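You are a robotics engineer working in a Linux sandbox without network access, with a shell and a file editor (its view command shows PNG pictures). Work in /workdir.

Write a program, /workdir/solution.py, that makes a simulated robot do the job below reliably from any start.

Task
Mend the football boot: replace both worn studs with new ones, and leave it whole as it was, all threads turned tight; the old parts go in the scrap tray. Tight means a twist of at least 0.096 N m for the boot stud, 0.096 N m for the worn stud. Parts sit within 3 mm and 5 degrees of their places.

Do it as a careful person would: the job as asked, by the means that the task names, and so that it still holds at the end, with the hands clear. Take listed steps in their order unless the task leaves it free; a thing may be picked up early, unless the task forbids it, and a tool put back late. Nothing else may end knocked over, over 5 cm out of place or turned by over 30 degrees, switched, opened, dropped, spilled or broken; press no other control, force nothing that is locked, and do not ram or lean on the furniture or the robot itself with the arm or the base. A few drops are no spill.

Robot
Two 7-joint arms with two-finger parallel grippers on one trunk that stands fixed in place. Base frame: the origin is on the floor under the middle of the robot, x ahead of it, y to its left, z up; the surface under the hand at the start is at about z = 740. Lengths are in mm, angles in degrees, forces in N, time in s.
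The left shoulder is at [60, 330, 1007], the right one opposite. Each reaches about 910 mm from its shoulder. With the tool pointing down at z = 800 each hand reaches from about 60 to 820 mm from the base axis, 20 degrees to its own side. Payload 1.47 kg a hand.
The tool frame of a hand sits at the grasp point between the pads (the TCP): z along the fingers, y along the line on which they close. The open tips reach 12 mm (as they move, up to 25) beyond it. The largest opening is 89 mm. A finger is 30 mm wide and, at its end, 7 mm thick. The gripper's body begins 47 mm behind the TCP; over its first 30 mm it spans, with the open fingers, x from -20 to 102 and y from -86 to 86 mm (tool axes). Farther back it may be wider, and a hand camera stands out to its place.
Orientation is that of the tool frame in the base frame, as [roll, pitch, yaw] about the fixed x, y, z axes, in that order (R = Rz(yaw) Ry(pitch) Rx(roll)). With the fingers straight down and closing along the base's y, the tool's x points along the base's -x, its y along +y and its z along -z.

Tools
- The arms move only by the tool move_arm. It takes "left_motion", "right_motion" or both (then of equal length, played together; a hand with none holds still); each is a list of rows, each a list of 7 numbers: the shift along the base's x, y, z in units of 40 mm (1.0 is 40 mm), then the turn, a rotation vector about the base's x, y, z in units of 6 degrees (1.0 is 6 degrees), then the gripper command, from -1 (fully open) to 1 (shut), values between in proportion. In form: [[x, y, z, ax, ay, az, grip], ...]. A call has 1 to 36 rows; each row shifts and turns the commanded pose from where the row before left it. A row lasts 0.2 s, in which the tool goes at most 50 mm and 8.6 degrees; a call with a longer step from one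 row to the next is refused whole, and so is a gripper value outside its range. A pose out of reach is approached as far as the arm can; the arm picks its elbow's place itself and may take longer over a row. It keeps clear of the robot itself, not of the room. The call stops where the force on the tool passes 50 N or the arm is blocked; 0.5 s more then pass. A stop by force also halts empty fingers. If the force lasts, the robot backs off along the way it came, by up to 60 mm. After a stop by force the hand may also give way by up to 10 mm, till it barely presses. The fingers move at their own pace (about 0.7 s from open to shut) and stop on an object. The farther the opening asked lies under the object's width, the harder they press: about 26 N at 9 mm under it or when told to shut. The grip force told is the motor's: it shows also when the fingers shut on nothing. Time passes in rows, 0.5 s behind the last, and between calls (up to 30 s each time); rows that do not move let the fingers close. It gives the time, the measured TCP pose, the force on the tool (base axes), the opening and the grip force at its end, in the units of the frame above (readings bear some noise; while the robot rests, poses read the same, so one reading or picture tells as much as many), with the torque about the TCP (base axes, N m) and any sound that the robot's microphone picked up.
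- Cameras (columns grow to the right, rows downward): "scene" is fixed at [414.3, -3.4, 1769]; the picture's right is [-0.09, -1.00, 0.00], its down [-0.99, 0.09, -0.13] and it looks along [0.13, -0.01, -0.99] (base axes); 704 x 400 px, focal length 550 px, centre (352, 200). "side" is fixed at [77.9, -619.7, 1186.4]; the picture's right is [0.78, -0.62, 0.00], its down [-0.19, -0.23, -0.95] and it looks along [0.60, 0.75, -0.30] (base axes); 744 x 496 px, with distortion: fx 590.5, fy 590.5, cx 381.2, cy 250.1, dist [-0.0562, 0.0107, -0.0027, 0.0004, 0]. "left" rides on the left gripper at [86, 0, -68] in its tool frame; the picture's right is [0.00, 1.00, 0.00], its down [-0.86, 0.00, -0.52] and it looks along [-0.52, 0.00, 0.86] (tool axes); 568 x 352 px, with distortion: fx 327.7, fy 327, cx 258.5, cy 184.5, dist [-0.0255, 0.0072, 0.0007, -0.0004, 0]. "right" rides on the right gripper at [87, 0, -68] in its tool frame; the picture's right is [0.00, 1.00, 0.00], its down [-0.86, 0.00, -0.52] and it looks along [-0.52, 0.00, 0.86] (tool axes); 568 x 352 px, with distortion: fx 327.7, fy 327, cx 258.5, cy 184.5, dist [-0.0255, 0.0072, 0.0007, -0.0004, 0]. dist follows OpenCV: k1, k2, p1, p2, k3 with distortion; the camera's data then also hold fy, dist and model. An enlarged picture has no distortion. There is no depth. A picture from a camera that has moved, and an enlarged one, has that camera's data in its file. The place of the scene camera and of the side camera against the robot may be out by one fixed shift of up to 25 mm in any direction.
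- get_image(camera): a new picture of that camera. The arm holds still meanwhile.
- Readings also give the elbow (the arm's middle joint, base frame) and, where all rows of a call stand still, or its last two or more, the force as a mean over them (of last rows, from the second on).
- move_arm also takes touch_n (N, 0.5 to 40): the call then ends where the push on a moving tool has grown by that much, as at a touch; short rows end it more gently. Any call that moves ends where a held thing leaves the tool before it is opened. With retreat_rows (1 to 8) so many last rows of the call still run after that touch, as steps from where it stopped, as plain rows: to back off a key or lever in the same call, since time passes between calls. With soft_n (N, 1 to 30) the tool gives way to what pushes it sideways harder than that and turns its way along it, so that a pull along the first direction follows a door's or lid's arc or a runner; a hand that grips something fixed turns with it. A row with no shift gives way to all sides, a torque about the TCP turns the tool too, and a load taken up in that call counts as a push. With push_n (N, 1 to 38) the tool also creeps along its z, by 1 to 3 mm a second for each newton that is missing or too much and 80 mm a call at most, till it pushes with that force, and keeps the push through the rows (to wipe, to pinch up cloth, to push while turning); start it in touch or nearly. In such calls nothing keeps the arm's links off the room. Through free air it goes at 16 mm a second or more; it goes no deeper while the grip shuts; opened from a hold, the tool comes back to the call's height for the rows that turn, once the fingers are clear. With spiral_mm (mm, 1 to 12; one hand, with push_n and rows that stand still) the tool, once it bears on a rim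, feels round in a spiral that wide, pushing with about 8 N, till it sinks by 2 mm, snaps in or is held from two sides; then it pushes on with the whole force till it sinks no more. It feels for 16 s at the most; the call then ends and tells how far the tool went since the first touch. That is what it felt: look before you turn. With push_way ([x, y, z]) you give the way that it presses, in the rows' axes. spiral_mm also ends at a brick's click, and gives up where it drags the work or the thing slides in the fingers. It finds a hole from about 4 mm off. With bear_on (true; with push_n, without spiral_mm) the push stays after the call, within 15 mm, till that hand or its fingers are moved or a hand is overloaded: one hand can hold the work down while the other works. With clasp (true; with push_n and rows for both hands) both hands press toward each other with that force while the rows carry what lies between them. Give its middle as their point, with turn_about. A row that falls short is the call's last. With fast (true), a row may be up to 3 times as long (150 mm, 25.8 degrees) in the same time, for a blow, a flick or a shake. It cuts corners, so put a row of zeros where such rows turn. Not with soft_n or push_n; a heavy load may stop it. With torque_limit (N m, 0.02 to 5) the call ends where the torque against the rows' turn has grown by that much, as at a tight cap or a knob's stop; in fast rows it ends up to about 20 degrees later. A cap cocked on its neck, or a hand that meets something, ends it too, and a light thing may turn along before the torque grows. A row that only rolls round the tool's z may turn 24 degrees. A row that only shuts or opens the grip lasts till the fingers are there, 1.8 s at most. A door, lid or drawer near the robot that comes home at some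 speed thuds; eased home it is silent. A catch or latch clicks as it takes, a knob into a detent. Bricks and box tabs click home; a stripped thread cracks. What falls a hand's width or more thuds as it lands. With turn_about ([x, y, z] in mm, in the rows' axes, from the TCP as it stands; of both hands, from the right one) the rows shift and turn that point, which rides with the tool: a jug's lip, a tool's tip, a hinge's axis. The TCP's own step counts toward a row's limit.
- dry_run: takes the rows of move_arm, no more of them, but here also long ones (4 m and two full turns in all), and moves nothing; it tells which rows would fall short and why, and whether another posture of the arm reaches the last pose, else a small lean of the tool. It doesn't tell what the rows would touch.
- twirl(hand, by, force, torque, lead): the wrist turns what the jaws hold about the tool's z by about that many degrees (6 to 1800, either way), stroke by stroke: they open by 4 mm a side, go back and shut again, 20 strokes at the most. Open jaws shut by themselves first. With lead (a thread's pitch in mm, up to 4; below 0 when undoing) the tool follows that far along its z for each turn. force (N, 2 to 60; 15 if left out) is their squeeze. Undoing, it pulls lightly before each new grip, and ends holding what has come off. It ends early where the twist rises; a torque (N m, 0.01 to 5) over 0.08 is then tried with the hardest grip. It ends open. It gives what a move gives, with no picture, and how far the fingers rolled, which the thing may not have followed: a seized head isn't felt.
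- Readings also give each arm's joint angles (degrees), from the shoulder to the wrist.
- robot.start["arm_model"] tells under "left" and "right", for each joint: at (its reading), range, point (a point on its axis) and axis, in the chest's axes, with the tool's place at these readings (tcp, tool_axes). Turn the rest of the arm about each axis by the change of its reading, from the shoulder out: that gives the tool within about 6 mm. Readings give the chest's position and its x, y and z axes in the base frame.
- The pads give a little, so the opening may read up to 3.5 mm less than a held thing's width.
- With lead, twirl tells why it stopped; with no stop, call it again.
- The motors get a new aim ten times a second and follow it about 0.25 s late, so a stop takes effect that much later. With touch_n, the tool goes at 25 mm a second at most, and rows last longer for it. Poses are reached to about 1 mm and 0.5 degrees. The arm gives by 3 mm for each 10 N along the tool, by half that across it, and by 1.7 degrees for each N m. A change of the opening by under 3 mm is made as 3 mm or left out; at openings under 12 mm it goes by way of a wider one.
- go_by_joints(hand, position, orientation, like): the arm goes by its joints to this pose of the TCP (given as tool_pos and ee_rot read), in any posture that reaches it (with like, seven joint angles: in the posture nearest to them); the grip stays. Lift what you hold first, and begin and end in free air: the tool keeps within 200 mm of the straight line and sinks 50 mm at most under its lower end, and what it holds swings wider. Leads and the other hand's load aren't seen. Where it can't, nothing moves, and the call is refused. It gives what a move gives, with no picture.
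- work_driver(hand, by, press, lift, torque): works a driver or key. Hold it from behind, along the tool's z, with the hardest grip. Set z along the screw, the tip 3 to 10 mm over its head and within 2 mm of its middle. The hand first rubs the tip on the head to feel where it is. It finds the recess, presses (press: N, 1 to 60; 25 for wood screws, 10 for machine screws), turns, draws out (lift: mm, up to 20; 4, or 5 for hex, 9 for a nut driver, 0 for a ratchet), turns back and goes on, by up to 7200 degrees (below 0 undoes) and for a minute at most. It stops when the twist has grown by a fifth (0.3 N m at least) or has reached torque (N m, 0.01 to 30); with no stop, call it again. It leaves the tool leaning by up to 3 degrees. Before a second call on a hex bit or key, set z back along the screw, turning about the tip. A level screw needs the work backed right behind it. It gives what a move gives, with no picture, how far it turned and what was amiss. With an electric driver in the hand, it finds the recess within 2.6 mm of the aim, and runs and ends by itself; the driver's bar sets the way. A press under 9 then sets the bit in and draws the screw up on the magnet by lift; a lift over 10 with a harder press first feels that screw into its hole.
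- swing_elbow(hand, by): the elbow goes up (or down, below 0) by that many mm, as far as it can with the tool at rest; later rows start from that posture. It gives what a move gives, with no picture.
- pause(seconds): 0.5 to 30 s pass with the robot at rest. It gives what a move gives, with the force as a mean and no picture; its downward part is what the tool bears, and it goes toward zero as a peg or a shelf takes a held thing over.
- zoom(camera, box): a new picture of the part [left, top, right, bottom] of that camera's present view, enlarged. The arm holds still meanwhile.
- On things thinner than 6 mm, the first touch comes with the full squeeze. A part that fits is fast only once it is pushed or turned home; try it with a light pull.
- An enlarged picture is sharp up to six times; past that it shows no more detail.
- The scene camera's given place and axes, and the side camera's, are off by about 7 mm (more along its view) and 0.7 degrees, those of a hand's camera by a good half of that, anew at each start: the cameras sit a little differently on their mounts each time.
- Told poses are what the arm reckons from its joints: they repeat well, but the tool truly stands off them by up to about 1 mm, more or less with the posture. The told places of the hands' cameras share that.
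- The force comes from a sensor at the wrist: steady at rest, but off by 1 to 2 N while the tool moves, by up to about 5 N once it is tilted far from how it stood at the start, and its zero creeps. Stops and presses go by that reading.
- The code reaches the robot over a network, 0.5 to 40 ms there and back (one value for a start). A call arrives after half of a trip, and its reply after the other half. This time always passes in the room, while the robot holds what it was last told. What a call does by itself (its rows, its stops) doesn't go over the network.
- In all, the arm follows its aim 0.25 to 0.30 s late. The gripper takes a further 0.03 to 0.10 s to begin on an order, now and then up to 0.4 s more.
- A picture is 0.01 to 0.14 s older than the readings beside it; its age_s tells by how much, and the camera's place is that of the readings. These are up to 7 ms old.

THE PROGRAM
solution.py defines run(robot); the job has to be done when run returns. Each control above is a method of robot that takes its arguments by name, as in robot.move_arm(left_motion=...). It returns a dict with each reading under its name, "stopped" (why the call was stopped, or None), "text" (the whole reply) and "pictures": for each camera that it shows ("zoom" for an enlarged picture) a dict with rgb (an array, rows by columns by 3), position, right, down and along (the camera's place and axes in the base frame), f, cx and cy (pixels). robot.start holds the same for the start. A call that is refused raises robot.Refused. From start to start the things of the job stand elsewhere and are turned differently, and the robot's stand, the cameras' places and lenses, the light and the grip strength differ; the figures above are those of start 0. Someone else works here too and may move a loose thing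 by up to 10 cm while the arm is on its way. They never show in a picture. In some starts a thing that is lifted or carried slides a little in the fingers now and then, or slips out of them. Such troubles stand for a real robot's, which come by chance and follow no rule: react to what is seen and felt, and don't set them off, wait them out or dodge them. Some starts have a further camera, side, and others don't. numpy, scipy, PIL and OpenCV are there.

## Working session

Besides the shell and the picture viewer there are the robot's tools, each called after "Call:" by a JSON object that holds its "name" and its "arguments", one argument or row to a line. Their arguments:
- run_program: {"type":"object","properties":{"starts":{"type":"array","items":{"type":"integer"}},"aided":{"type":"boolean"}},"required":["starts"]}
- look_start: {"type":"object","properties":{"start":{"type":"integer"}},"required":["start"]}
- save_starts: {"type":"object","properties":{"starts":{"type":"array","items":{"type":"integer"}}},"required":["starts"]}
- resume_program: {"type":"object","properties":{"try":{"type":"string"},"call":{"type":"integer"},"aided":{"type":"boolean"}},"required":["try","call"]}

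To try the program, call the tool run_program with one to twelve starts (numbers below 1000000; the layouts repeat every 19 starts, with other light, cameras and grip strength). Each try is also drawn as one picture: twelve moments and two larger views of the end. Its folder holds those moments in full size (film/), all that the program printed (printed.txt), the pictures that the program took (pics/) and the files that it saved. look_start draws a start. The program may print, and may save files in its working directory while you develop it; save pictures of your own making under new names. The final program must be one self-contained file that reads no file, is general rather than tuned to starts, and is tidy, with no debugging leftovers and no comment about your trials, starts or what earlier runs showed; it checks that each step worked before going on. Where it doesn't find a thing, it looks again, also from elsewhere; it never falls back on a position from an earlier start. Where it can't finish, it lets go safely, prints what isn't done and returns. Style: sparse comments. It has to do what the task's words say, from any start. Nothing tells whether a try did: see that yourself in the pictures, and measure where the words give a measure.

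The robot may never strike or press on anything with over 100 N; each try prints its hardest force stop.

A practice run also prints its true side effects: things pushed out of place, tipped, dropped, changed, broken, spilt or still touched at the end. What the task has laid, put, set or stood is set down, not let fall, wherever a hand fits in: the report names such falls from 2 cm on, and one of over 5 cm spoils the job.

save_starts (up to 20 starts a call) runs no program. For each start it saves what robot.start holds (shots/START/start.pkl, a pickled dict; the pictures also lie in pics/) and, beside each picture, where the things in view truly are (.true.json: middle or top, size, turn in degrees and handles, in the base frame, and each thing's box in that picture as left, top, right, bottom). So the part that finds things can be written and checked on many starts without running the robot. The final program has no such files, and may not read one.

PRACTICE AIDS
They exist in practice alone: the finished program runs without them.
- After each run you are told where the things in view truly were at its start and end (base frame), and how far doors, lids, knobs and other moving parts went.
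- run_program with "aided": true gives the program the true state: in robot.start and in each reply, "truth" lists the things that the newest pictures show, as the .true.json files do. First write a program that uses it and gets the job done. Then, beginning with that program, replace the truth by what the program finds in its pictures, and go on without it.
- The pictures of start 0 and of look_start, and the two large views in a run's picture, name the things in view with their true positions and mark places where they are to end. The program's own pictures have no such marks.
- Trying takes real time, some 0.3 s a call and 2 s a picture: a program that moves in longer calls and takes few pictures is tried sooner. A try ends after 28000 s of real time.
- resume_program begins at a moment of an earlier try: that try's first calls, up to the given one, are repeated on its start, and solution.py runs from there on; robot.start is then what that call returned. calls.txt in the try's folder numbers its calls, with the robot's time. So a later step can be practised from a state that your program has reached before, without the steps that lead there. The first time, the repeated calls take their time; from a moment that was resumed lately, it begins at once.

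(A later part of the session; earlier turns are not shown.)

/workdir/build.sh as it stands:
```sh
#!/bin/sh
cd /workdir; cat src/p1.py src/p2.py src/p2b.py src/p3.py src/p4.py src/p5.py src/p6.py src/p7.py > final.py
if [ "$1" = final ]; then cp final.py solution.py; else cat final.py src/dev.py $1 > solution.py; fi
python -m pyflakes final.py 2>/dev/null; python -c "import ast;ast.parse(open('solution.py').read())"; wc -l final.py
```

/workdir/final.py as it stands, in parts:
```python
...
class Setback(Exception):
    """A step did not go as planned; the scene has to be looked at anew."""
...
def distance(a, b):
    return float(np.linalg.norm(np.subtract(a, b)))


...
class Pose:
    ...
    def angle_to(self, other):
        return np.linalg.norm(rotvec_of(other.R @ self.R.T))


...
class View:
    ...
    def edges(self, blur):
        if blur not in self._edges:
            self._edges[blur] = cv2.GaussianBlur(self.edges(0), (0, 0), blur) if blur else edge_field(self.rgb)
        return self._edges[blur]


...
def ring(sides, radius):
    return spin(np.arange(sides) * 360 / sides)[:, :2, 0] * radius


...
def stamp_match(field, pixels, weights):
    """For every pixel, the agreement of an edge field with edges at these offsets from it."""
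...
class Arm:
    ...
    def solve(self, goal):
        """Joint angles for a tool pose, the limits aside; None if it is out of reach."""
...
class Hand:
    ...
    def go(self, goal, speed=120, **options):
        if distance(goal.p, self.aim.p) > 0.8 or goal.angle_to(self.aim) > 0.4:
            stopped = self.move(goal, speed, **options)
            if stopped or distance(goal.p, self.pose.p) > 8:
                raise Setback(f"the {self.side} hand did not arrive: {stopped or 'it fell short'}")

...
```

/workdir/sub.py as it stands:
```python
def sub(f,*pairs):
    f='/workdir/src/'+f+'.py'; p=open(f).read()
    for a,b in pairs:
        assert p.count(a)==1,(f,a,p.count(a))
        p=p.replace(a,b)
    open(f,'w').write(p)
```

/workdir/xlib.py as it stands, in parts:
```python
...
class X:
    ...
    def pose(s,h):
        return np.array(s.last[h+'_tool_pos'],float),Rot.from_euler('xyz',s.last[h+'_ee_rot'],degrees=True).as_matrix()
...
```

Call:
{"name": "run_program", "arguments": {
  "starts": [78,79,80,81,82,83,84,85,86,87,88,89]
}}

```text
start 78: the program ran to its end; ended at 1066 s after 297 calls; force stops 0; side effects: none; picture: runs/028_start78/film.png
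truly, at the start (base frame, mm): boot stud middle [572.0, -234.0, 764.0], turned 96.0 degrees; boot stud middle [629.0, 98.0, 899.0], turned -90.0 degrees; boot stud middle [577.0, -27.0, 899.0], turned -90.0 degrees; boot stud middle [688.0, -192.0, 749.0], turned 51.0 degrees; boot stud middle [584.0, -83.0, 899.0], turned -90.0 degrees; boot stud middle [640.0, -83.0, 899.0], turned -90.0 degrees; worn stud middle [586.0, 98.0, 896.0], turned -90.0 degrees; worn stud middle [639.0, -27.0, 896.0], turned -90.0 degrees; scrap tray top [634.0, 242.0, 744.0], turned -98.0 degrees
truly, at the end (base frame, mm): boot stud middle [639.0, -27.0, 899.0], turned -166.0 degrees; boot stud middle [629.0, 98.0, 899.0], turned -90.0 degrees; boot stud middle [577.0, -27.0, 899.0], turned -90.0 degrees; boot stud middle [586.0, 98.0, 899.0], turned -180.0 degrees; boot stud middle [584.0, -83.0, 899.0], turned -90.0 degrees; boot stud middle [640.0, -83.0, 899.0], turned -90.0 degrees; worn stud middle [656.0, 239.0, 753.0], turned -142.0 degrees; worn stud middle [613.0, 246.0, 753.0], turned 50.0 degrees; scrap tray top [635.0, 242.0, 744.0], turned -98.0 degrees; stud block middle [602.0, -231.0, 749.0], turned -84.0 degrees; scrap tray middle [635.0, 242.0, 752.0], turned -98.0 degrees; football boot middle [608.0, 1.0, 816.0], turned -90.0 degrees
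Both studs are replaced and tight; the worn ones lie in the tray.

start 79: the program ran to its end; ended at 1168 s after 341 calls; force stops 0; side effects: none; picture: runs/028_start79/film.png
truly, at the start (base frame, mm): boot stud middle [628.0, -230.0, 764.0], turned 90.0 degrees; boot stud middle [679.0, 98.0, 899.0], turned -90.0 degrees; boot stud middle [627.0, -27.0, 899.0], turned -90.0 degrees; boot stud middle [728.0, -197.0, 751.0], turned -164.0 degrees; boot stud middle [634.0, -83.0, 899.0], turned -90.0 degrees; boot stud middle [690.0, -83.0, 899.0], turned -90.0 degrees; worn stud middle [636.0, 98.0, 896.0], turned -90.0 degrees; worn stud middle [689.0, -27.0, 896.0], turned -90.0 degrees; scrap tray top [722.0, 261.0, 744.0], turned -94.0 degrees
truly, at the end (base frame, mm): boot stud middle [689.0, -27.0, 899.0], turned -16.0 degrees; boot stud middle [679.0, 98.0, 899.0], turned -90.0 degrees; boot stud middle [627.0, -27.0, 899.0], turned -90.0 degrees; boot stud middle [636.0, 98.0, 899.0], turned -28.0 degrees; boot stud middle [634.0, -83.0, 899.0], turned -90.0 degrees; boot stud middle [690.0, -83.0, 899.0], turned -90.0 degrees; worn stud middle [744.0, 255.0, 753.0], turned -111.0 degrees; worn stud middle [699.0, 259.0, 753.0], turned 109.0 degrees; scrap tray top [723.0, 261.0, 744.0], turned -94.0 degrees; stud block middle [658.0, -230.0, 749.0], turned -90.0 degrees; scrap tray middle [723.0, 261.0, 752.0], turned -94.0 degrees; football boot middle [658.0, 1.0, 816.0], turned -90.0 degrees
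Both studs are replaced and tight; the worn ones lie in the tray.

start 80: the program ran to its end; ended at 1162 s after 370 calls; force stops 0; side effects: none; picture: runs/028_start80/film.png
truly, at the start (base frame, mm): boot stud middle [587.0, -300.0, 751.0], turned 58.0 degrees; boot stud middle [629.0, 98.0, 899.0], turned -90.0 degrees; boot stud middle [577.0, -27.0, 899.0], turned -90.0 degrees; boot stud middle [629.0, -196.0, 749.0], turned -174.0 degrees; boot stud middle [584.0, -83.0, 899.0], turned -90.0 degrees; boot stud middle [640.0, -83.0, 899.0], turned -90.0 degrees; worn stud middle [586.0, 98.0, 896.0], turned -90.0 degrees; worn stud middle [639.0, -27.0, 896.0], turned -90.0 degrees; scrap tray top [668.0, 209.0, 744.0], turned -92.0 degrees; football boot middle [608.0, 1.0, 816.0], turned -90.0 degrees
truly, at the end (base frame, mm): boot stud middle [639.0, -27.0, 899.0], turned 149.0 degrees; boot stud middle [629.0, 98.0, 899.0], turned -90.0 degrees; boot stud middle [577.0, -27.0, 899.0], turned -90.0 degrees; boot stud middle [586.0, 98.0, 899.0], turned 116.0 degrees; boot stud middle [584.0, -83.0, 899.0], turned -90.0 degrees; boot stud middle [640.0, -83.0, 899.0], turned -90.0 degrees; worn stud middle [647.0, 210.0, 753.0], turned 59.0 degrees; worn stud middle [692.0, 209.0, 753.0], turned -110.0 degrees; scrap tray top [668.0, 209.0, 744.0], turned -92.0 degrees; stud block middle [600.0, -256.0, 749.0], turned -78.0 degrees; scrap tray middle [668.0, 209.0, 752.0], turned -92.0 degrees; football boot middle [608.0, 1.0, 816.0], turned -90.0 degrees
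Both studs are replaced and tight; the worn ones lie in the tray.

start 81: the program ran to its end; ended at 1417 s after 503 calls; force stops 0; side effects: none; picture: runs/028_start81/film.png
truly, at the start (base frame, mm): boot stud middle [597.0, -199.0, 749.0], turned -155.0 degrees; boot stud middle [679.0, 48.0, 899.0], turned -90.0 degrees; boot stud middle [627.0, -77.0, 899.0], turned -90.0 degrees; boot stud middle [743.0, -298.0, 749.0], turned -57.0 degrees; boot stud middle [634.0, -133.0, 899.0], turned -90.0 degrees; boot stud middle [690.0, -133.0, 899.0], turned -90.0 degrees; worn stud middle [636.0, 48.0, 896.0], turned -90.0 degrees; worn stud middle [689.0, -77.0, 896.0], turned -90.0 degrees; scrap tray top [689.0, 226.0, 744.0], turned -68.0 degrees; football boot middle [658.0, -49.0, 816.0], turned -90.0 degrees; stud block middle [658.0, -279.0, 749.0], turned -89.0 degrees
truly, at the end (base frame, mm): boot stud middle [636.0, 48.0, 899.0], turned -62.0 degrees; boot stud middle [679.0, 48.0, 899.0], turned -90.0 degrees; boot stud middle [627.0, -77.0, 899.0], turned -90.0 degrees; boot stud middle [689.0, -77.0, 899.0], turned -110.0 degrees; boot stud middle [634.0, -133.0, 899.0], turned -90.0 degrees; boot stud middle [690.0, -133.0, 899.0], turned -90.0 degrees; worn stud middle [667.0, 216.0, 753.0], turned -99.0 degrees; worn stud middle [712.0, 234.0, 753.0], turned -31.0 degrees; scrap tray top [690.0, 226.0, 744.0], turned -68.0 degrees; stud block middle [658.0, -279.0, 749.0], turned -89.0 degrees; scrap tray middle [690.0, 226.0, 752.0], turned -68.0 degrees; football boot middle [658.0, -49.0, 816.0], turned -90.0 degrees
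Both studs are replaced and tight; the worn ones lie in the tray.

start 82: the program ran to its end; ended at 1082 s after 294 calls; force stops 0; side effects: none; picture: runs/028_start82/film.png
truly, at the start (base frame, mm): boot stud middle [638.0, -243.0, 749.0], turned -155.0 degrees; boot stud middle [679.0, 148.0, 899.0], turned -90.0 degrees; boot stud middle [627.0, 23.0, 899.0], turned -90.0 degrees; boot stud middle [688.0, -184.0, 764.0], turned 91.0 degrees; boot stud middle [634.0, -33.0, 899.0], turned -90.0 degrees; boot stud middle [690.0, -33.0, 899.0], turned -90.0 degrees; worn stud middle [636.0, 148.0, 896.0], turned -90.0 degrees; worn stud middle [689.0, 23.0, 896.0], turned -90.0 degrees; scrap tray top [634.0, 314.0, 744.0], turned -109.0 degrees; football boot middle [658.0, 51.0, 816.0], turned -90.0 degrees
truly, at the end (base frame, mm): boot stud middle [636.0, 148.0, 899.0], turned -103.0 degrees; boot stud middle [679.0, 148.0, 899.0], turned -90.0 degrees; boot stud middle [627.0, 23.0, 899.0], turned -90.0 degrees; boot stud middle [689.0, 23.0, 899.0], turned 0.0 degrees; boot stud middle [634.0, -33.0, 899.0], turned -90.0 degrees; boot stud middle [690.0, -33.0, 899.0], turned -90.0 degrees; worn stud middle [655.0, 305.0, 753.0], turned -150.0 degrees; worn stud middle [609.0, 321.0, 753.0], turned -140.0 degrees; scrap tray top [635.0, 314.0, 744.0], turned -109.0 degrees; scrap tray middle [635.0, 314.0, 752.0], turned -109.0 degrees; stud block middle [658.0, -185.0, 749.0], turned -89.0 degrees; football boot middle [658.0, 51.0, 816.0], turned -90.0 degrees
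Both studs are replaced and tight; the worn ones lie in the tray.

start 83: the program ran to its end; ended at 1100 s after 306 calls; force stops 0; side effects: none; picture: runs/028_start83/film.png
truly, at the start (base frame, mm): boot stud middle [540.0, -193.0, 749.0], turned 90.0 degrees; boot stud middle [679.0, 148.0, 899.0], turned -90.0 degrees; boot stud middle [627.0, 23.0, 899.0], turned -90.0 degrees; boot stud middle [682.0, -201.0, 764.0], turned 84.0 degrees; boot stud middle [634.0, -33.0, 899.0], turned -90.0 degrees; boot stud middle [690.0, -33.0, 899.0], turned -90.0 degrees; worn stud middle [636.0, 148.0, 896.0], turned -90.0 degrees; worn stud middle [689.0, 23.0, 896.0], turned -90.0 degrees; scrap tray top [695.0, 310.0, 744.0], turned -116.0 degrees
truly, at the end (base frame, mm): boot stud middle [636.0, 148.0, 899.0], turned 136.0 degrees; boot stud middle [679.0, 148.0, 899.0], turned -90.0 degrees; boot stud middle [627.0, 23.0, 899.0], turned -90.0 degrees; boot stud middle [689.0, 23.0, 899.0], turned -61.0 degrees; boot stud middle [634.0, -33.0, 899.0], turned -90.0 degrees; boot stud middle [690.0, -33.0, 899.0], turned -90.0 degrees; worn stud middle [717.0, 300.0, 753.0], turned -90.0 degrees; worn stud middle [677.0, 318.0, 753.0], turned 31.0 degrees; scrap tray top [696.0, 310.0, 744.0], turned -116.0 degrees; stud block middle [652.0, -197.0, 749.0], turned -96.0 degrees; football boot middle [658.0, 51.0, 816.0], turned -90.0 degrees; scrap tray middle [696.0, 310.0, 752.0], turned -116.0 degrees
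Both studs are replaced and tight; the worn ones lie in the tray.

start 84: the program ran to its end; ended at 1119 s after 334 calls; force stops 0; side effects: none; picture: runs/028_start84/film.png
truly, at the start (base frame, mm): boot stud middle [600.0, -144.0, 751.0], turned 2.0 degrees; boot stud middle [629.0, 148.0, 899.0], turned -90.0 degrees; boot stud middle [577.0, 23.0, 899.0], turned -90.0 degrees; boot stud middle [519.0, -166.0, 749.0], turned -114.0 degrees; boot stud middle [584.0, -33.0, 899.0], turned -90.0 degrees; boot stud middle [640.0, -33.0, 899.0], turned -90.0 degrees; worn stud middle [586.0, 148.0, 896.0], turned -90.0 degrees; worn stud middle [639.0, 23.0, 896.0], turned -90.0 degrees; scrap tray top [584.0, 292.0, 744.0], turned -84.0 degrees
truly, at the end (base frame, mm): boot stud middle [639.0, 23.0, 899.0], turned 120.0 degrees; boot stud middle [629.0, 148.0, 899.0], turned -90.0 degrees; boot stud middle [577.0, 23.0, 899.0], turned -90.0 degrees; boot stud middle [586.0, 148.0, 899.0], turned -17.0 degrees; boot stud middle [584.0, -33.0, 899.0], turned -90.0 degrees; boot stud middle [640.0, -33.0, 899.0], turned -90.0 degrees; worn stud middle [564.0, 289.0, 753.0], turned 120.0 degrees; worn stud middle [609.0, 296.0, 753.0], turned 160.0 degrees; scrap tray top [585.0, 292.0, 744.0], turned -84.0 degrees; scrap tray middle [585.0, 292.0, 752.0], turned -84.0 degrees; stud block middle [609.0, -184.0, 749.0], turned -89.0 degrees; football boot middle [608.0, 51.0, 816.0], turned -90.0 degrees
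Setback: a stud slipped from the left hand
Both studs are replaced and tight; the worn ones lie in the tray.

start 85: the program ran to its end; ended at 1105 s after 347 calls; force stops 0; side effects: none; picture: runs/028_start85/film.png
truly, at the start (base frame, mm): boot stud middle [612.0, -284.0, 749.0], turned 2.0 degrees; boot stud middle [629.0, 98.0, 899.0], turned -90.0 degrees; boot stud middle [577.0, -27.0, 899.0], turned -90.0 degrees; boot stud middle [492.0, -190.0, 748.0], turned 125.0 degrees; boot stud middle [584.0, -83.0, 899.0], turned -90.0 degrees; boot stud middle [640.0, -83.0, 899.0], turned -90.0 degrees; worn stud middle [586.0, 98.0, 896.0], turned -90.0 degrees; worn stud middle [639.0, -27.0, 896.0], turned -90.0 degrees; scrap tray top [605.0, 245.0, 744.0], turned -108.0 degrees; football boot middle [608.0, 1.0, 816.0], turned -90.0 degrees
truly, at the end (base frame, mm): boot stud middle [638.0, -27.0, 899.0], turned 122.0 degrees; boot stud middle [629.0, 98.0, 899.0], turned -90.0 degrees; boot stud middle [576.0, -27.0, 899.0], turned -90.0 degrees; boot stud middle [586.0, 98.0, 899.0], turned 147.0 degrees; boot stud middle [583.0, -83.0, 899.0], turned -90.0 degrees; boot stud middle [639.0, -83.0, 899.0], turned -90.0 degrees; worn stud middle [628.0, 239.0, 753.0], turned -143.0 degrees; worn stud middle [584.0, 252.0, 753.0], turned 50.0 degrees; scrap tray top [605.0, 245.0, 744.0], turned -108.0 degrees; scrap tray middle [605.0, 245.0, 752.0], turned -108.0 degrees; stud block middle [609.0, -228.0, 749.0], turned -88.0 degrees; football boot middle [608.0, 1.0, 816.0], turned -90.0 degrees
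Both studs are replaced and tight; the worn ones lie in the tray.

start 86: the program ran to its end; ended at 1035 s after 303 calls; force stops 0; side effects: none; picture: runs/028_start86/film.png
truly, at the start (base frame, mm): boot stud middle [499.0, -252.0, 749.0], turned -90.0 degrees; boot stud middle [630.0, 98.0, 899.0], turned -90.0 degrees; boot stud middle [577.0, -27.0, 899.0], turned -90.0 degrees; boot stud middle [638.0, -237.0, 764.0], turned 100.0 degrees; boot stud middle [584.0, -83.0, 899.0], turned -90.0 degrees; boot stud middle [640.0, -83.0, 899.0], turned -90.0 degrees; worn stud middle [587.0, 98.0, 896.0], turned -90.0 degrees; worn stud middle [639.0, -27.0, 896.0], turned -90.0 degrees; scrap tray top [607.0, 263.0, 744.0], turned -95.0 degrees; football boot middle [608.0, 1.0, 816.0], turned -90.0 degrees; stud block middle [609.0, -243.0, 749.0], turned -80.0 degrees
truly, at the end (base frame, mm): boot stud middle [586.0, 98.0, 899.0], turned 4.0 degrees; boot stud middle [629.0, 98.0, 899.0], turned -90.0 degrees; boot stud middle [577.0, -27.0, 899.0], turned -90.0 degrees; boot stud middle [639.0, -27.0, 899.0], turned 158.0 degrees; boot stud middle [584.0, -83.0, 899.0], turned -90.0 degrees; boot stud middle [640.0, -83.0, 899.0], turned -90.0 degrees; worn stud middle [584.0, 264.0, 753.0], turned 59.0 degrees; worn stud middle [629.0, 260.0, 753.0], turned -110.0 degrees; scrap tray top [608.0, 263.0, 744.0], turned -95.0 degrees; stud block middle [609.0, -243.0, 749.0], turned -80.0 degrees; scrap tray middle [608.0, 263.0, 752.0], turned -95.0 degrees; football boot middle [608.0, 1.0, 816.0], turned -90.0 degrees
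Both studs are replaced and tight; the worn ones lie in the tray.

start 87: the program ran to its end; ended at 1255 s after 400 calls; force stops 0; side effects: none; picture: runs/028_start87/film.png
truly, at the start (base frame, mm): boot stud middle [726.0, -226.0, 749.0], turned 41.0 degrees; boot stud middle [680.0, 48.0, 899.0], turned -90.0 degrees; boot stud middle [627.0, -77.0, 899.0], turned -90.0 degrees; boot stud middle [685.0, -277.0, 764.0], turned 80.0 degrees; boot stud middle [634.0, -133.0, 899.0], turned -90.0 degrees; boot stud middle [690.0, -133.0, 899.0], turned -90.0 degrees; worn stud middle [637.0, 48.0, 896.0], turned -90.0 degrees; worn stud middle [689.0, -77.0, 896.0], turned -90.0 degrees; scrap tray top [688.0, 190.0, 744.0], turned -84.0 degrees
truly, at the end (base frame, mm): boot stud middle [636.0, 48.0, 899.0], turned -59.0 degrees; boot stud middle [679.0, 48.0, 899.0], turned -90.0 degrees; boot stud middle [627.0, -77.0, 899.0], turned -90.0 degrees; boot stud middle [689.0, -77.0, 899.0], turned 165.0 degrees; boot stud middle [634.0, -133.0, 899.0], turned -90.0 degrees; boot stud middle [690.0, -133.0, 899.0], turned -90.0 degrees; worn stud middle [665.0, 186.0, 753.0], turned 60.0 degrees; worn stud middle [711.0, 191.0, 753.0], turned -51.0 degrees; scrap tray top [689.0, 190.0, 744.0], turned -84.0 degrees; stud block middle [655.0, -272.0, 749.0], turned -100.0 degrees; scrap tray middle [689.0, 190.0, 752.0], turned -84.0 degrees; football boot middle [658.0, -49.0, 816.0], turned -90.0 degrees
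Both studs are replaced and tight; the worn ones lie in the tray.

start 88: the program ran to its end; ended at 1137 s after 345 calls; force stops 0; side effects: none; picture: runs/028_start88/film.png
truly, at the start (base frame, mm): boot stud middle [576.0, -290.0, 764.0], turned 89.0 degrees; boot stud middle [629.0, 48.0, 899.0], turned -90.0 degrees; boot stud middle [577.0, -77.0, 899.0], turned -90.0 degrees; boot stud middle [525.0, -307.0, 748.0], turned -87.0 degrees; boot stud middle [584.0, -133.0, 899.0], turned -90.0 degrees; boot stud middle [640.0, -133.0, 899.0], turned -90.0 degrees; worn stud middle [586.0, 48.0, 896.0], turned -90.0 degrees; worn stud middle [639.0, -77.0, 896.0], turned -90.0 degrees; scrap tray top [657.0, 222.0, 744.0], turned -80.0 degrees; football boot middle [608.0, -49.0, 816.0], turned -90.0 degrees
truly, at the end (base frame, mm): boot stud middle [639.0, -77.0, 899.0], turned -164.0 degrees; boot stud middle [629.0, 48.0, 899.0], turned -90.0 degrees; boot stud middle [577.0, -77.0, 899.0], turned -90.0 degrees; boot stud middle [586.0, 48.0, 899.0], turned 85.0 degrees; boot stud middle [584.0, -133.0, 899.0], turned -90.0 degrees; boot stud middle [640.0, -133.0, 899.0], turned -90.0 degrees; worn stud middle [639.0, 216.0, 753.0], turned 79.0 degrees; worn stud middle [682.0, 222.0, 753.0], turned -111.0 degrees; scrap tray top [658.0, 222.0, 744.0], turned -80.0 degrees; stud block middle [606.0, -291.0, 749.0], turned -91.0 degrees; scrap tray middle [658.0, 222.0, 752.0], turned -80.0 degrees; football boot middle [608.0, -49.0, 816.0], turned -90.0 degrees
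Both studs are replaced and tight; the worn ones lie in the tray.

start 89: the program ran to its end; ended at 1130 s after 346 calls; force stops 0; side effects: none; picture: runs/028_start89/film.png
truly, at the start (base frame, mm): boot stud middle [537.0, -332.0, 749.0], turned -18.0 degrees; boot stud middle [629.0, 48.0, 899.0], turned -90.0 degrees; boot stud middle [577.0, -77.0, 899.0], turned -90.0 degrees; boot stud middle [603.0, -340.0, 749.0], turned -19.0 degrees; boot stud middle [584.0, -133.0, 899.0], turned -90.0 degrees; boot stud middle [640.0, -133.0, 899.0], turned -90.0 degrees; worn stud middle [586.0, 48.0, 896.0], turned -90.0 degrees; worn stud middle [639.0, -77.0, 896.0], turned -90.0 degrees; scrap tray top [597.0, 230.0, 744.0], turned -74.0 degrees; football boot middle [608.0, -49.0, 816.0], turned -90.0 degrees; scrap tray middle [597.0, 230.0, 752.0], turned -74.0 degrees
truly, at the end (base frame, mm): boot stud middle [639.0, -77.0, 899.0], turned -152.0 degrees; boot stud middle [629.0, 48.0, 899.0], turned -90.0 degrees; boot stud middle [577.0, -77.0, 899.0], turned -90.0 degrees; boot stud middle [586.0, 48.0, 899.0], turned -116.0 degrees; boot stud middle [584.0, -133.0, 899.0], turned -90.0 degrees; boot stud middle [640.0, -133.0, 899.0], turned -90.0 degrees; worn stud middle [574.0, 223.0, 753.0], turned -100.0 degrees; worn stud middle [620.0, 238.0, 753.0], turned -99.0 degrees; scrap tray top [598.0, 230.0, 744.0], turned -74.0 degrees; stud block middle [608.0, -280.0, 749.0], turned -90.0 degrees; scrap tray middle [598.0, 230.0, 752.0], turned -74.0 degrees; football boot middle [608.0, -49.0, 816.0], turned -90.0 degrees
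Both studs are replaced and tight; the worn ones lie in the tray.
```

```bash
cd /workdir && cat src/p2.py src/p2b.py src/p3.py
```

```text
# ---------------------------------------------------------------- pictures and edge fitting

class View:
    """An undistorted picture and the camera's pose (x right, y down, z along)."""

    def __init__(self, picture, camera, wood=0.0):
        self.rgb = np.asarray(picture["rgb"])
        self.camera = camera
        self.wood = wood
        self.f = picture["f"]
        self.centre = np.array([picture["cx"], picture["cy"]]) - 0.5
        self.clear = np.ones(self.rgb.shape[:2], np.uint8)
        self._edges = {}

    def without(self, points):
        """The same view, with the part that a convex thing covers marked as hidden."""
        view = copy.copy(self)
        view.clear = cv2.fillConvexPoly(self.clear.copy(), cv2.convexHull(self.project(points).astype(np.int32)), 0)
        return view

    def project(self, points):
        local = self.camera.inverse @ points
        return self.centre + self.f * local[..., :2] / np.maximum(local[..., 2:], 1.0)

    def on_plane(self, pixels, z):
        flat = (np.asarray(pixels, float) - self.centre) / self.f
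        rays = np.concatenate([flat, np.ones_like(flat[..., :1])], -1) @ self.camera.R.T
        return self.camera.p + rays * (z - self.camera.p[2]) / np.minimum(rays[..., 2:], -0.05)

    def scale_at(self, point):
        return self.f / max((self.camera.inverse @ point)[2], 1.0)

    @cached_property
    def tint(self):
        """Redness, blueness and lightness, as logarithms of ratios to the table's wood."""
        logs = log_colour(self.rgb) - self.wood
        return logs[..., 0] - logs[..., 1], logs[..., 2] - logs[..., 1], logs.mean(2)

    def edges(self, blur):
        if blur not in self._edges:
            self._edges[blur] = cv2.GaussianBlur(self.edges(0), (0, 0), blur) if blur else edge_field(self.rgb)
        return self._edges[blur]


def camera_of(picture):
    return Pose(np.array(picture["position"], float), square_up([picture[k] for k in ("right", "down", "along")]))


def wood_colour(rgb):
    return np.median(log_colour(rgb).reshape(-1, 3), 0)


def log_colour(rgb):
    return np.log(cv2.GaussianBlur(rgb.astype(np.float32), (0, 0), 0.8) + 8)


def edge_field(rgb, floor=0.008):
    """Per pixel the doubled angle of the colour gradient as a vector, of length 1 on any clear edge."""
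    smooth = np.log(cv2.GaussianBlur(rgb.astype(np.float32), (0, 0), 1.2) + 30)
    gx, gy = (cv2.Sobel(smooth, cv2.CV_32F, *d, scale=1 / 8) for d in ((1, 0), (0, 1)))
    xx, yy, xy = (gx * gx).mean(2), (gy * gy).mean(2), (gx * gy).mean(2)
    return np.dstack([xx - yy, 2 * xy]) / (xx + yy + floor ** 2)[..., None]


def sample(image, pixels):
    flat = np.asarray(pixels, np.float32)
    return cv2.remap(np.asarray(image, np.float32), flat.reshape(-1, flat.shape[-2], 2), None, cv2.INTER_LINEAR)


def edge_weights(runs):
    """What edge_field shows on image edges with these directions, times their lengths."""
    dx, dy = runs[..., 0], runs[..., 1]
    length = np.hypot(dx, dy) + 1e-9
    return np.stack([dy * dy - dx * dx, -2 * dx * dy], -1) / length[..., None], length


def edge_match(view, points, runs, blur):
    """Mean agreement (up to 1) of the picture with each set of short model edges."""
    pixels = view.project(points)
    weights, length = edge_weights(view.project(points + runs) - pixels)
    return (sample(view.edges(blur), pixels) * weights).sum((-1, -2)) / length.sum(-1)


def ring(sides, radius):
    return spin(np.arange(sides) * 360 / sides)[:, :2, 0] * radius


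def rectangle(half):
    return np.array([(1, 1), (-1, 1), (-1, -1), (1, -1)]) * half


def rounded(half, radius):
    corners = ring(12, radius) @ spin(-15)[:2, :2]
    return corners + np.sign(corners) * (half - radius)


class Shape:
    """The edges of a stack of convex solids, each (outline, lower z, upper z, taper, has a crisp top)."""

    def __init__(self, *solids):
        self.solids, rows = [], []
        for outline, z0, z1, taper, crisp in solids:
            sides = len(outline)
            low, high = np.c_[outline, np.full(sides, z0)], np.c_[outline * taper, np.full(sides, z1)]
            faces = unit(np.cross(np.roll(low, -1, 0) - low, high - low))
            self.solids.append((np.vstack([faces, UP, -UP]), np.r_[(faces * low).sum(1), z1, -z0]))
            for k in range(sides):
                for a, b, other, sharp in ((low[k], high[k], faces[k - 1], sides <= 6),
                                           (low[k], low[(k + 1) % sides], -UP, True),
                                           (high[k], high[(k + 1) % sides], UP, crisp)):
                    count = min(int(np.ceil(np.linalg.norm(b - a) / 1.5)), 30)
                    rows += [(a + (b - a) * (i + 0.5) / count, (b - a) / count, faces[k], other, sharp)
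                             for i in range(count)]
        self.points, self.runs, self.face_a, self.face_b, self.sharp = map(np.array, zip(*rows))

    def visible(self, eye):
        """Points and runs of the edges that show from eye, in the shape's own frame."""
        rays = unit(eye - self.points)
        a, b = (rays * self.face_a).sum(1) > 0, (rays * self.face_b).sum(1) > 0
        shows = np.where(self.sharp, a | b, a ^ b)
        for normals, offsets in self.solids:
            closing = rays @ normals.T
            reach = (offsets - 0.15 - self.points @ normals.T) / np.where(closing == 0, 1e-9, closing)
            enters = np.where(closing < 0, reach, 0).max(1)
            shows &= enters >= np.where(closing >= 0, reach, np.inf).min(1)
        return self.points[shows], self.runs[shows]


def stud_shape(height, taper):
    """The origin is on the face that bears on the boot; z points to the tip, x to a corner of the hexagon."""
    return Shape((ring(12, 2.4), -SHANK, 0, 1, False), (ring(6, 9.8), 0, HEX_HEIGHT, 1, True),
                 (ring(18, 8.2), HEX_HEIGHT, height, taper, False))


NEW_STUD = stud_shape(17.3, 0.68)
WORN_STUD = stud_shape(12.0, 0.865)
SOCKET = Shape((ring(30, 10.4), SOLE_Z - SEAT_Z, 0, 1, True), (ring(20, 4.4), 0, 0.1, 1, True),
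               (ring(20, 3.55), 0, 0.1, 1, True))
BLOCK = Shape((rectangle(BLOCK_HALF), TABLE_Z, BLOCK_Z, 1, True),
              *((rectangle([2.8, 2.8]) + [x, 0], BLOCK_Z, BLOCK_Z + 0.1, 1, True) for x in (-30, 30)))
TRAY = Shape((rounded(TRAY_HALF, 11), TABLE_Z, TRAY_RIM_Z - 1, 1, False))


def climb(score, spread, rounds=18, count=160):
    """Cross-entropy search around zero; score(samples, mean, progress) rates a batch."""
    random = np.random.default_rng(0)
    mean, factor = np.zeros(len(spread)), np.diag(spread).astype(float)
    for i in range(rounds):
        samples = mean + random.standard_normal((count, len(factor))) @ factor
        best = samples[np.argsort(-score(samples, mean, i / rounds))[:count // 8]]
        factor = np.vstack([0.6 * factor, 0.8 * (best - mean) / np.sqrt(len(best))])
        factor = np.linalg.qr(factor, mode="r")
        mean = best.mean(0)
    return mean


def refine(views, shape, guess, shift=(1.2, 1.2, 0.6), twist=(2, 2, 5), grain=0.15):
    """Fit a shape near guess, given the spreads of its pose in the views' axes. Returns the pose and the match."""
    spread = np.r_[shift, twist]
    middle = shape.points.mean(0)
    pivot = guess @ middle

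    def poses(samples):
        R = turn(samples[:, 3:]) @ guess.R
        return pivot + samples[:, :3] - R @ middle, R

    def match(samples, mean, blur):
        p, R = poses(np.vstack([samples, mean]))
        back = R[:-1].transpose(0, 2, 1)
        total = 0
        for view in views:
            points, runs = shape.visible(Pose(p[-1], R[-1]).inverse @ view.camera.p)
            pixels = max(1, round(blur * view.scale_at(pivot)))
            total = total + edge_match(view, points @ back + p[:-1, None], runs @ back, pixels)
        return total / len(views)

    def score(samples, mean, progress):
        blur = grain * (4 if progress < 0.25 else 2 if progress < 0.5 else 1)
        return match(samples, mean, blur) - 0.002 * ((samples / spread) ** 2).sum(1)

    best = climb(score, spread)
    p, R = poses(best[None])
    return Pose(p[0], R[0]), float(match(best[None], best, grain)[0])


def stamp_match(field, pixels, weights):
    """For every pixel, the agreement of an edge field with edges at these offsets from it."""
    size = int(np.abs(pixels).max()) + 2
    kernel = np.zeros((2 * size + 1, 2 * size + 1, 2), np.float32)
    cols, rows = (np.round(pixels).astype(int) + size).T
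    np.add.at(kernel, (rows, cols), weights)
    return sum(cv2.filter2D(field[..., c], -1, kernel[..., c], borderType=cv2.BORDER_CONSTANT) for c in (0, 1))


def search(view, shape, near, stances, radius, twist=(2, 2, 5)):
    """The best fits of a shape along the line of sight to near, given its stances: orientations and heights."""
    scale = view.scale_at(near)
    shrink = min(1.0, 2.5 / scale)
    edges = cv2.resize(view.edges(max(1, round(0.5 * scale))), None, fx=shrink, fy=shrink,
                       interpolation=cv2.INTER_AREA)
    rows, cols = np.indices(edges.shape[:2])
    target, middle, found = view.project(near), shape.points.mean(0), []
    outside = np.hypot(cols / shrink - target[0], rows / shrink - target[1]) > radius * scale
    for R, z in stances:
        offset = R @ middle
        guess = Pose(view.on_plane(target, z + offset[2]) - offset, R)
        points, runs = shape.visible(guess.inverse @ view.camera.p)
        pixels = view.project(guess @ points)
        weights, length = edge_weights(view.project(guess @ (points + runs)) - pixels)
        match = stamp_match(edges, (pixels - target) * shrink, weights / length.sum()) - outside
        pixel = (np.array(np.unravel_index(match.argmax(), match.shape))[::-1] + 0.5) / shrink - 0.5
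        found.append((match.max(), Pose(view.on_plane(pixel, z + offset[2]) - offset, R)))
    picks = []
    for _, pose in sorted(found, key=lambda entry: -entry[0]):
        if len(picks) < 5 and all(angle_between(pose.axis, other.axis) > 12 or abs(pose.p[2] - other.p[2]) > 1
                                  for other in picks):
            picks.append(pose)
    return sorted((refine([view], shape, pose, twist=twist) for pose in picks), key=lambda fit: -fit[1])


def find_mouth(view, near):
    pose, match = search(view, SOCKET, near, [(np.eye(3), SEAT_Z)], 16, (0.1, 0.1, 0.1))[0]
    return pose.p, match


def upright_stances(*heights):
    return [(spin(roll), z) for z in heights for roll in range(0, 60, 10)]


def resting_stances(shape, floor):
    """The ways in which a loose stud rests on a level surface: on either end, on a flat, or tipped either way."""
    stances = upright_stances(floor + SHANK, *([floor] if floor == BLOCK_Z else []))
    stances += [(spin(roll) @ turn([180, 0, 0]), floor + shape.points[:, 2].max() + 0.6) for roll in range(0, 60, 10)]
    for tilt, roll, rise in ((38, 0, 5.25), (90, 0, 8.5), (106, 0, 10.4), (112.5, 30, 12.1)):
        stances += [(spin(yaw) @ turn([0, tilt, 0]) @ spin(roll), floor + rise) for yaw in range(0, 360, 10)]
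    return stances


# The outline of an open finger as its camera sees it, in the tool's frame.
FINGER_OUTLINE = np.array([(14.8, 51.5, 0), (14.8, 51.5, 11.3), (14.8, 44.3, 11.3), (-15, 44.3, 11.3),
                           (-15, 44.45, -10)])


def fit_mount(view):
    """The true pose of a hand camera on its tool, from a view (posed in tool axes) of the open fingers."""
    grey = view.rgb.astype(np.float32).mean(2)
    dark, light = np.percentile(grey, [5, 50])
    backdrop = np.clip((grey - dark) / (light - dark) * 2.5 - 0.6, 0, 1).astype(np.float32)
    outlines = FINGER_OUTLINE, (FINGER_OUTLINE * [1, -1, 1])[::-1]
    runs = np.vstack([np.diff(line, axis=0) for line in outlines])
    starts = np.vstack([line[:-1] for line in outlines])
    points = np.vstack([starts + runs * t for t in np.linspace(0.3, 0.7, 7)])
    runs = unit(np.tile(runs, (7, 1)))
    normals = unit(view.project(points + runs) - view.project(points))[:, ::-1] * [-1, 1]
    spread = np.array([3.5, 3.5, 3.5, 0.25, 0.25, 0.25])
    middle = np.array(grey.shape[::-1]) / 2
    soft = {blur: cv2.GaussianBlur(backdrop, (0, 0), blur) for blur in (12, 5, 2)}

    def contrast(samples, blur):
        pixels = view.project(points @ turn(samples[:, 3:]).transpose(0, 2, 1) + samples[:, None, :3])
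        steps = sample(soft[blur], pixels + normals * blur) - sample(soft[blur], pixels - normals * blur)
        in_picture = (np.abs(pixels.mean(0) - middle) < middle - 2 * blur - 4).all(1)
        return (steps * in_picture).sum(1) / max(in_picture.sum(), len(points) / 2)

    def score(samples, _, progress):
        blur = 12 if progress < 0.2 else 5 if progress < 0.4 else 2
        return contrast(samples, blur) - 0.002 * ((samples / spread) ** 2).sum(1)

    best = climb(score, spread, rounds=30, count=300)
    return Pose(best[:3], turn(best[3:])).inverse @ view.camera, float(contrast(best[None], 2)[0])


# ---------------------------------------------------------------- finding things by colour

def green(red, blue, light):
    return np.clip((-red - 0.55) / 0.15, -1, 1)


def scarlet(red, blue, light):
    return np.clip((red - 0.45) / 0.1, -1, 1)


def orange(red, blue, light):
    return np.clip(red / 0.08, -1, 1) * (np.abs(red) < 0.25) * (blue < 0.1)


def paper(red, blue, light):
    return 1.0 * ((blue > 0.12) & (light > -0.25)) - ((np.abs(red) < 0.15) & (np.abs(blue) < 0.08))


def silver(red, blue, light):
    return (blue > 0.1) & (light > -0.65) & (red > -0.45) & (red < 0.1)


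def brown(red, blue, light):
    return (red > 0.05) & (red < 0.4) & (blue < -0.08) & (light < -0.3)


def find_outline(views, colour, outline, z, yaws, least):
    """The pose of a level patch of this colour and outline at height z, or None."""
    centre, yaw = np.array([600.0, 0.0]), 0
    extent = np.linalg.norm(outline, axis=1).max() + 16
    marks = [colour(*view.tint) * view.clear for view in views]
    for step, half, turns in ((4, (360, 620), yaws), (1, (extent + 10,) * 2, np.arange(-4, 4.1))):
        xs, ys = (c + np.arange(-h, h + 1, step) for c, h in zip(centre, half))
        grid = np.stack(np.broadcast_arrays(xs[None], ys[:, None], z), -1)
        pixels = [view.project(grid) for view in views]
        seen = sum(sample(view.clear, at) for view, at in zip(views, pixels))
        evidence = sum(sample(mark, at) for mark, at in zip(marks, pixels)) / np.maximum(seen, 1)
        size, found = int(extent / step), []
        for angle in yaw + np.asarray(turns):
            corners = np.round((outline @ spin(angle)[:2, :2].T / step + size) * 16).astype(np.int32)
            inside, border = np.zeros((2, 2 * size + 1, 2 * size + 1), np.uint8)
            cv2.fillPoly(inside, [corners], 1, shift=4)
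            cv2.polylines(border, [corners], True, 1, 24 // step, shift=4)
            ring, inside = border > inside, inside if step > 1 else inside & border
            match = cv2.filter2D(evidence, -1, inside / inside.sum() - ring / ring.sum(),
                                 borderType=cv2.BORDER_CONSTANT)
            found.append((match.max(), angle, grid.reshape(-1, 3)[match.argmax(), :2]))
        score, yaw, centre = max(found, key=lambda entry: entry[0])
        if step > 1 and score < least:
            return None
    return Pose(at_height(centre, 0), spin(yaw))


def boot_hull(boot):
    return boot @ [(x, y, z) for x, y in SOLE_OUTLINE * 1.1 for z in (PLATE_Z + 30, SEAT_Z + 10)]


def find_tray(views):
    return find_outline(views, scarlet, rectangle(TRAY_HALF + 3), TABLE_Z + 15, range(0, 180, 6), 1.0)


def find_block(views):
    return find_outline(views, orange, rectangle(BLOCK_HALF + 3), TABLE_Z + 9, range(0, 180, 6), 0.3)


def find_boot(views):
    return find_outline(views, green, SOLE_OUTLINE, SOLE_Z, range(0, 360, 6), 1.0)


def find_card(view, boot):
    """The pose of the lower edge of the card that leans behind the boot, or None."""
    def border(margin):
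        half = CARD_HALF_WIDTH + margin
        points = [(0, y, -margin) for y in np.linspace(-half, half, 30)]
        points += [(0, y, z) for y in (-half, half) for z in np.linspace(10, 130, 15)]
        return points @ turn([0, CARD_LEAN, 0]).T

    def score(samples, margin):
        origins = at_height(boot.p, TABLE_Z) + samples[:, None] * [1, 1, 0]
        inner, outer = (border(m) @ spin(samples[:, 2]).transpose(0, 2, 1) + origins for m in (-margin, margin))
        return (sample(mark, view.project(inner)) - sample(mark, view.project(outer))).mean(1)

    mark = cv2.GaussianBlur(np.float32(paper(*view.tint)), (0, 0), 1)
    grid = np.array(list(itertools.product(range(80, 280, 10), range(-200, 201, 10), range(-24, 25, 4))), float)
    rough = grid[score(grid, 14).argmax()]
    best = rough + climb(lambda samples, *_: score(rough + samples, 6), (8, 8, 3))
    if score(best[None], 8)[0] < 0.6:
        return None
    return Pose(at_height(boot.p, TABLE_Z) + best * [1, 1, 0], spin(best[2]))


def find_specks(view, colour, z):
    """Pixels at which a stud-sized speck of this colour shows, the likeliest first."""
    xs, ys = np.arange(200, 1000, 2.0), np.arange(-650, 650, 2.0)
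    pixels = view.project(np.stack(np.broadcast_arrays(xs[None], ys[:, None], z), -1))
    marks = sample(colour(*view.tint) * view.clear, pixels)
    speck = cv2.GaussianBlur(marks, (0, 0), 2) - 2 * cv2.GaussianBlur(marks, (0, 0), 7)
    peaks = (speck > 0.06) & (speck == cv2.dilate(speck, np.ones((11, 11))))
    return pixels[peaks][np.argsort(-speck[peaks])]


def share_of(view, colour, point, radius=6):
    """The share of a disc around a point that has this colour."""
    steps = np.linspace(-1, 1, 9)
    disc = np.array([(x, y) for x in steps for y in steps if np.hypot(x, y) <= 1])
    return float(sample(colour(*view.tint) > 0, view.project(point) + disc * radius * view.scale_at(point)).mean())
```

View /workdir/runs/028_start81/film.png

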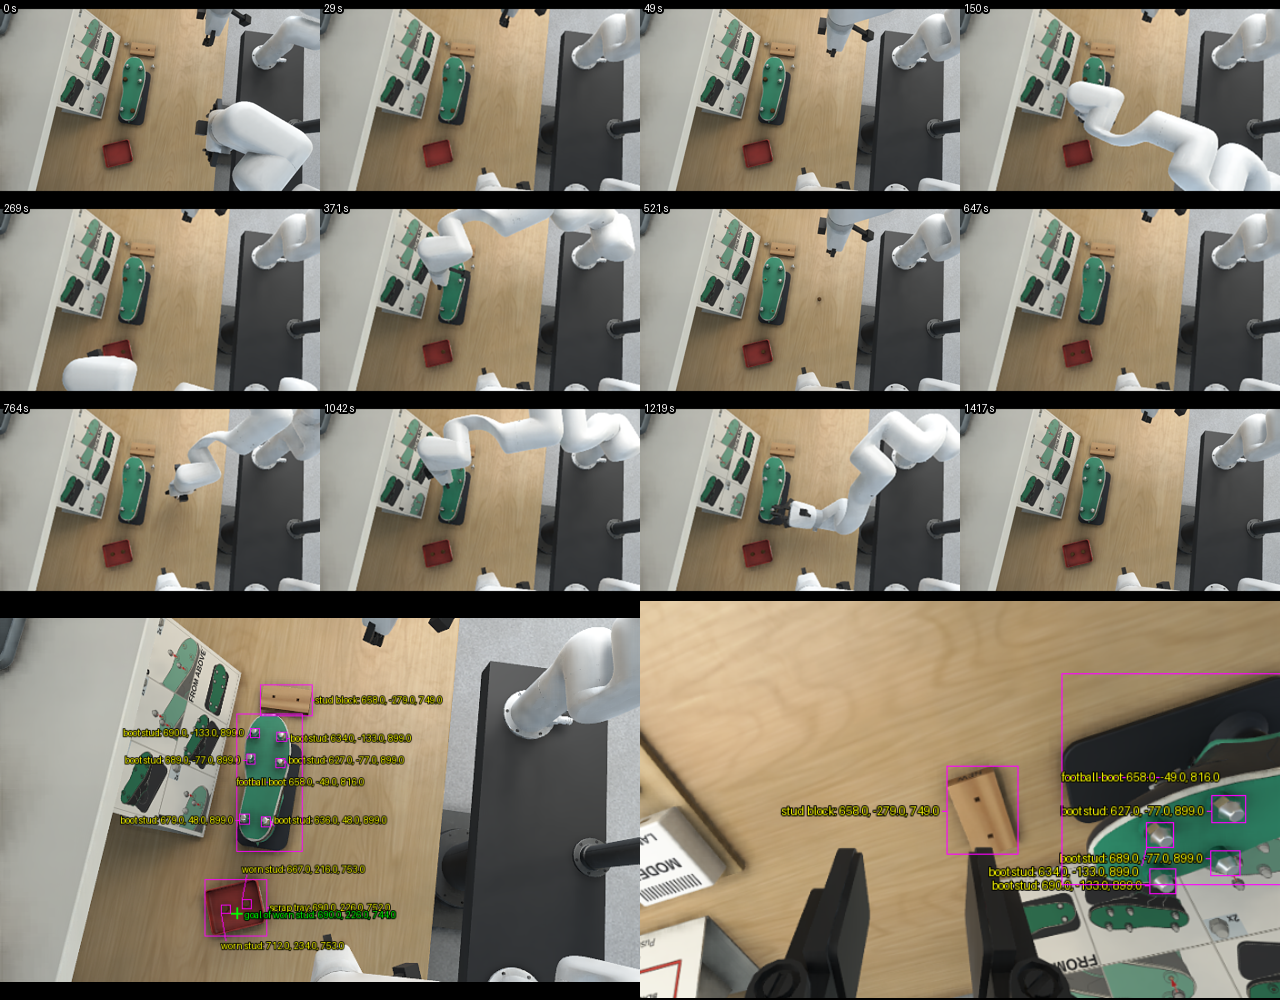

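```bash
cd /workdir && python - <<'E'
from sub import sub
sub('p5',("""    def go(self, goal, speed=120, **options):
""","""    def go(self, goal, speed=120, **options):
        if goal is None:
            raise Setback(f"the {self.side} hand does not reach that far")
"""),("""        if goal is None:
            raise Setback(f"the {self.side} hand does not reach that far")
        if distance(goal.p, self.pose.p) < (110 if goal.is_level else 15) and goal.angle_to(self.pose) < 20:
""","""        if not goal or distance(goal.p, self.pose.p) < (110 if goal.is_level else 15) and goal.angle_to(self.pose) < 20:
"""),("""            if not all(out + back_in):
                continue
            stops = [(pose, self.arm.solve(pose)) for pose in (out[1], back_in[1])]
""","""            stops = [(pose, self.arm.solve(pose)) for pose in (out[1], back_in[1]) if pose]
            if not all(out + back_in) or any(joints is None for _, joints in stops):
                continue
"""))
sub('p3',("""            ring, inside = border > inside, inside if step > 1 else inside & border
            match = cv2.filter2D(evidence, -1, inside / inside.sum() - ring / ring.sum(),
""","""            around, inside = border > inside, inside if step > 1 else inside & border
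            match = cv2.filter2D(evidence, -1, inside / inside.sum() - around / around.sum(),
"""))
sub('p2',("""def stamp_match(field, pixels, weights):""","""def stamp_match(edges, pixels, weights):"""),
("cv2.filter2D(field[..., c], -1","cv2.filter2D(edges[..., c], -1"))
E
./build.sh; python -m pyflakes final.py; python -m pycodestyle --max-line-length=120 final.py 2>&1 | head; awk 'length>120{print FILENAME": "FNR": "length}' final.py; grep -n "#" final.py | grep -v "# ----"; python - <<'E'
import ast,re,collections
src=open('/workdir/final.py').read(); t=ast.parse(src)
names=[n.name for n in ast.walk(t) if isinstance(n,(ast.FunctionDef,ast.ClassDef))]+[x.id for n in t.body if isinstance(n,ast.Assign) for x in n.targets if isinstance(x,ast.Name)]
print('unused:',[n for n in names if len(re.findall(r'\b'+n+r'\b',src))<2])
E
grep -c "" final.py; for r in runs/028_start*; do echo $r $(grep -c SETBACK $r/log.txt) $(grep -c "PECK False" $r/log.txt) $(grep -c "PECK True" $r/log.txt) $(grep -c "leant on" $r/log.txt) $(tail -1 $r/log.txt); done
```

```text
1543 final.py
python3.13: No module named pycodestyle
357:# The outline of an open finger as its camera sees it, in the tool's frame.
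925:        # A level tool points past the arm's plane, so that the wrist rolls up over it as it swings level.
944:        # The fingers settle best on a stud where its corners show.
1022:        # A stud that stood on its tip is leant so far that it comes to lie.
1038:# Places to look from, for the left hand (x, y, z, heading of the view); the right hand's are mirrored.
unused: ['run', '__matmul__']
1543
runs/028_start78 0 0 2 0 [297 t1066] real 1696 cpu 137
runs/028_start79 0 0 2 0 [341 t1168] real 2164 cpu 284
runs/028_start80 0 0 2 0 [370 t1162] real 2058 cpu 175
runs/028_start81 0 0 3 0 [503 t1417] real 2462 cpu 243
runs/028_start82 0 0 2 0 [294 t1082] real 2375 cpu 333
runs/028_start83 0 0 2 0 [306 t1100] real 2046 cpu 222
runs/028_start84 3 0 2 0 [334 t1119] real 1944 cpu 170
runs/028_start85 0 0 3 0 [347 t1105] real 1758 cpu 139
runs/028_start86 0 0 2 0 [303 t1035] real 1605 cpu 117
runs/028_start87 0 0 2 0 [400 t1255] real 2117 cpu 181
runs/028_start88 0 1 2 0 [345 t1137] real 1916 cpu 165
runs/028_start89 0 0 3 0 [346 t1130] real 1885 cpu 161
python3.13: No module named pyflakes
```

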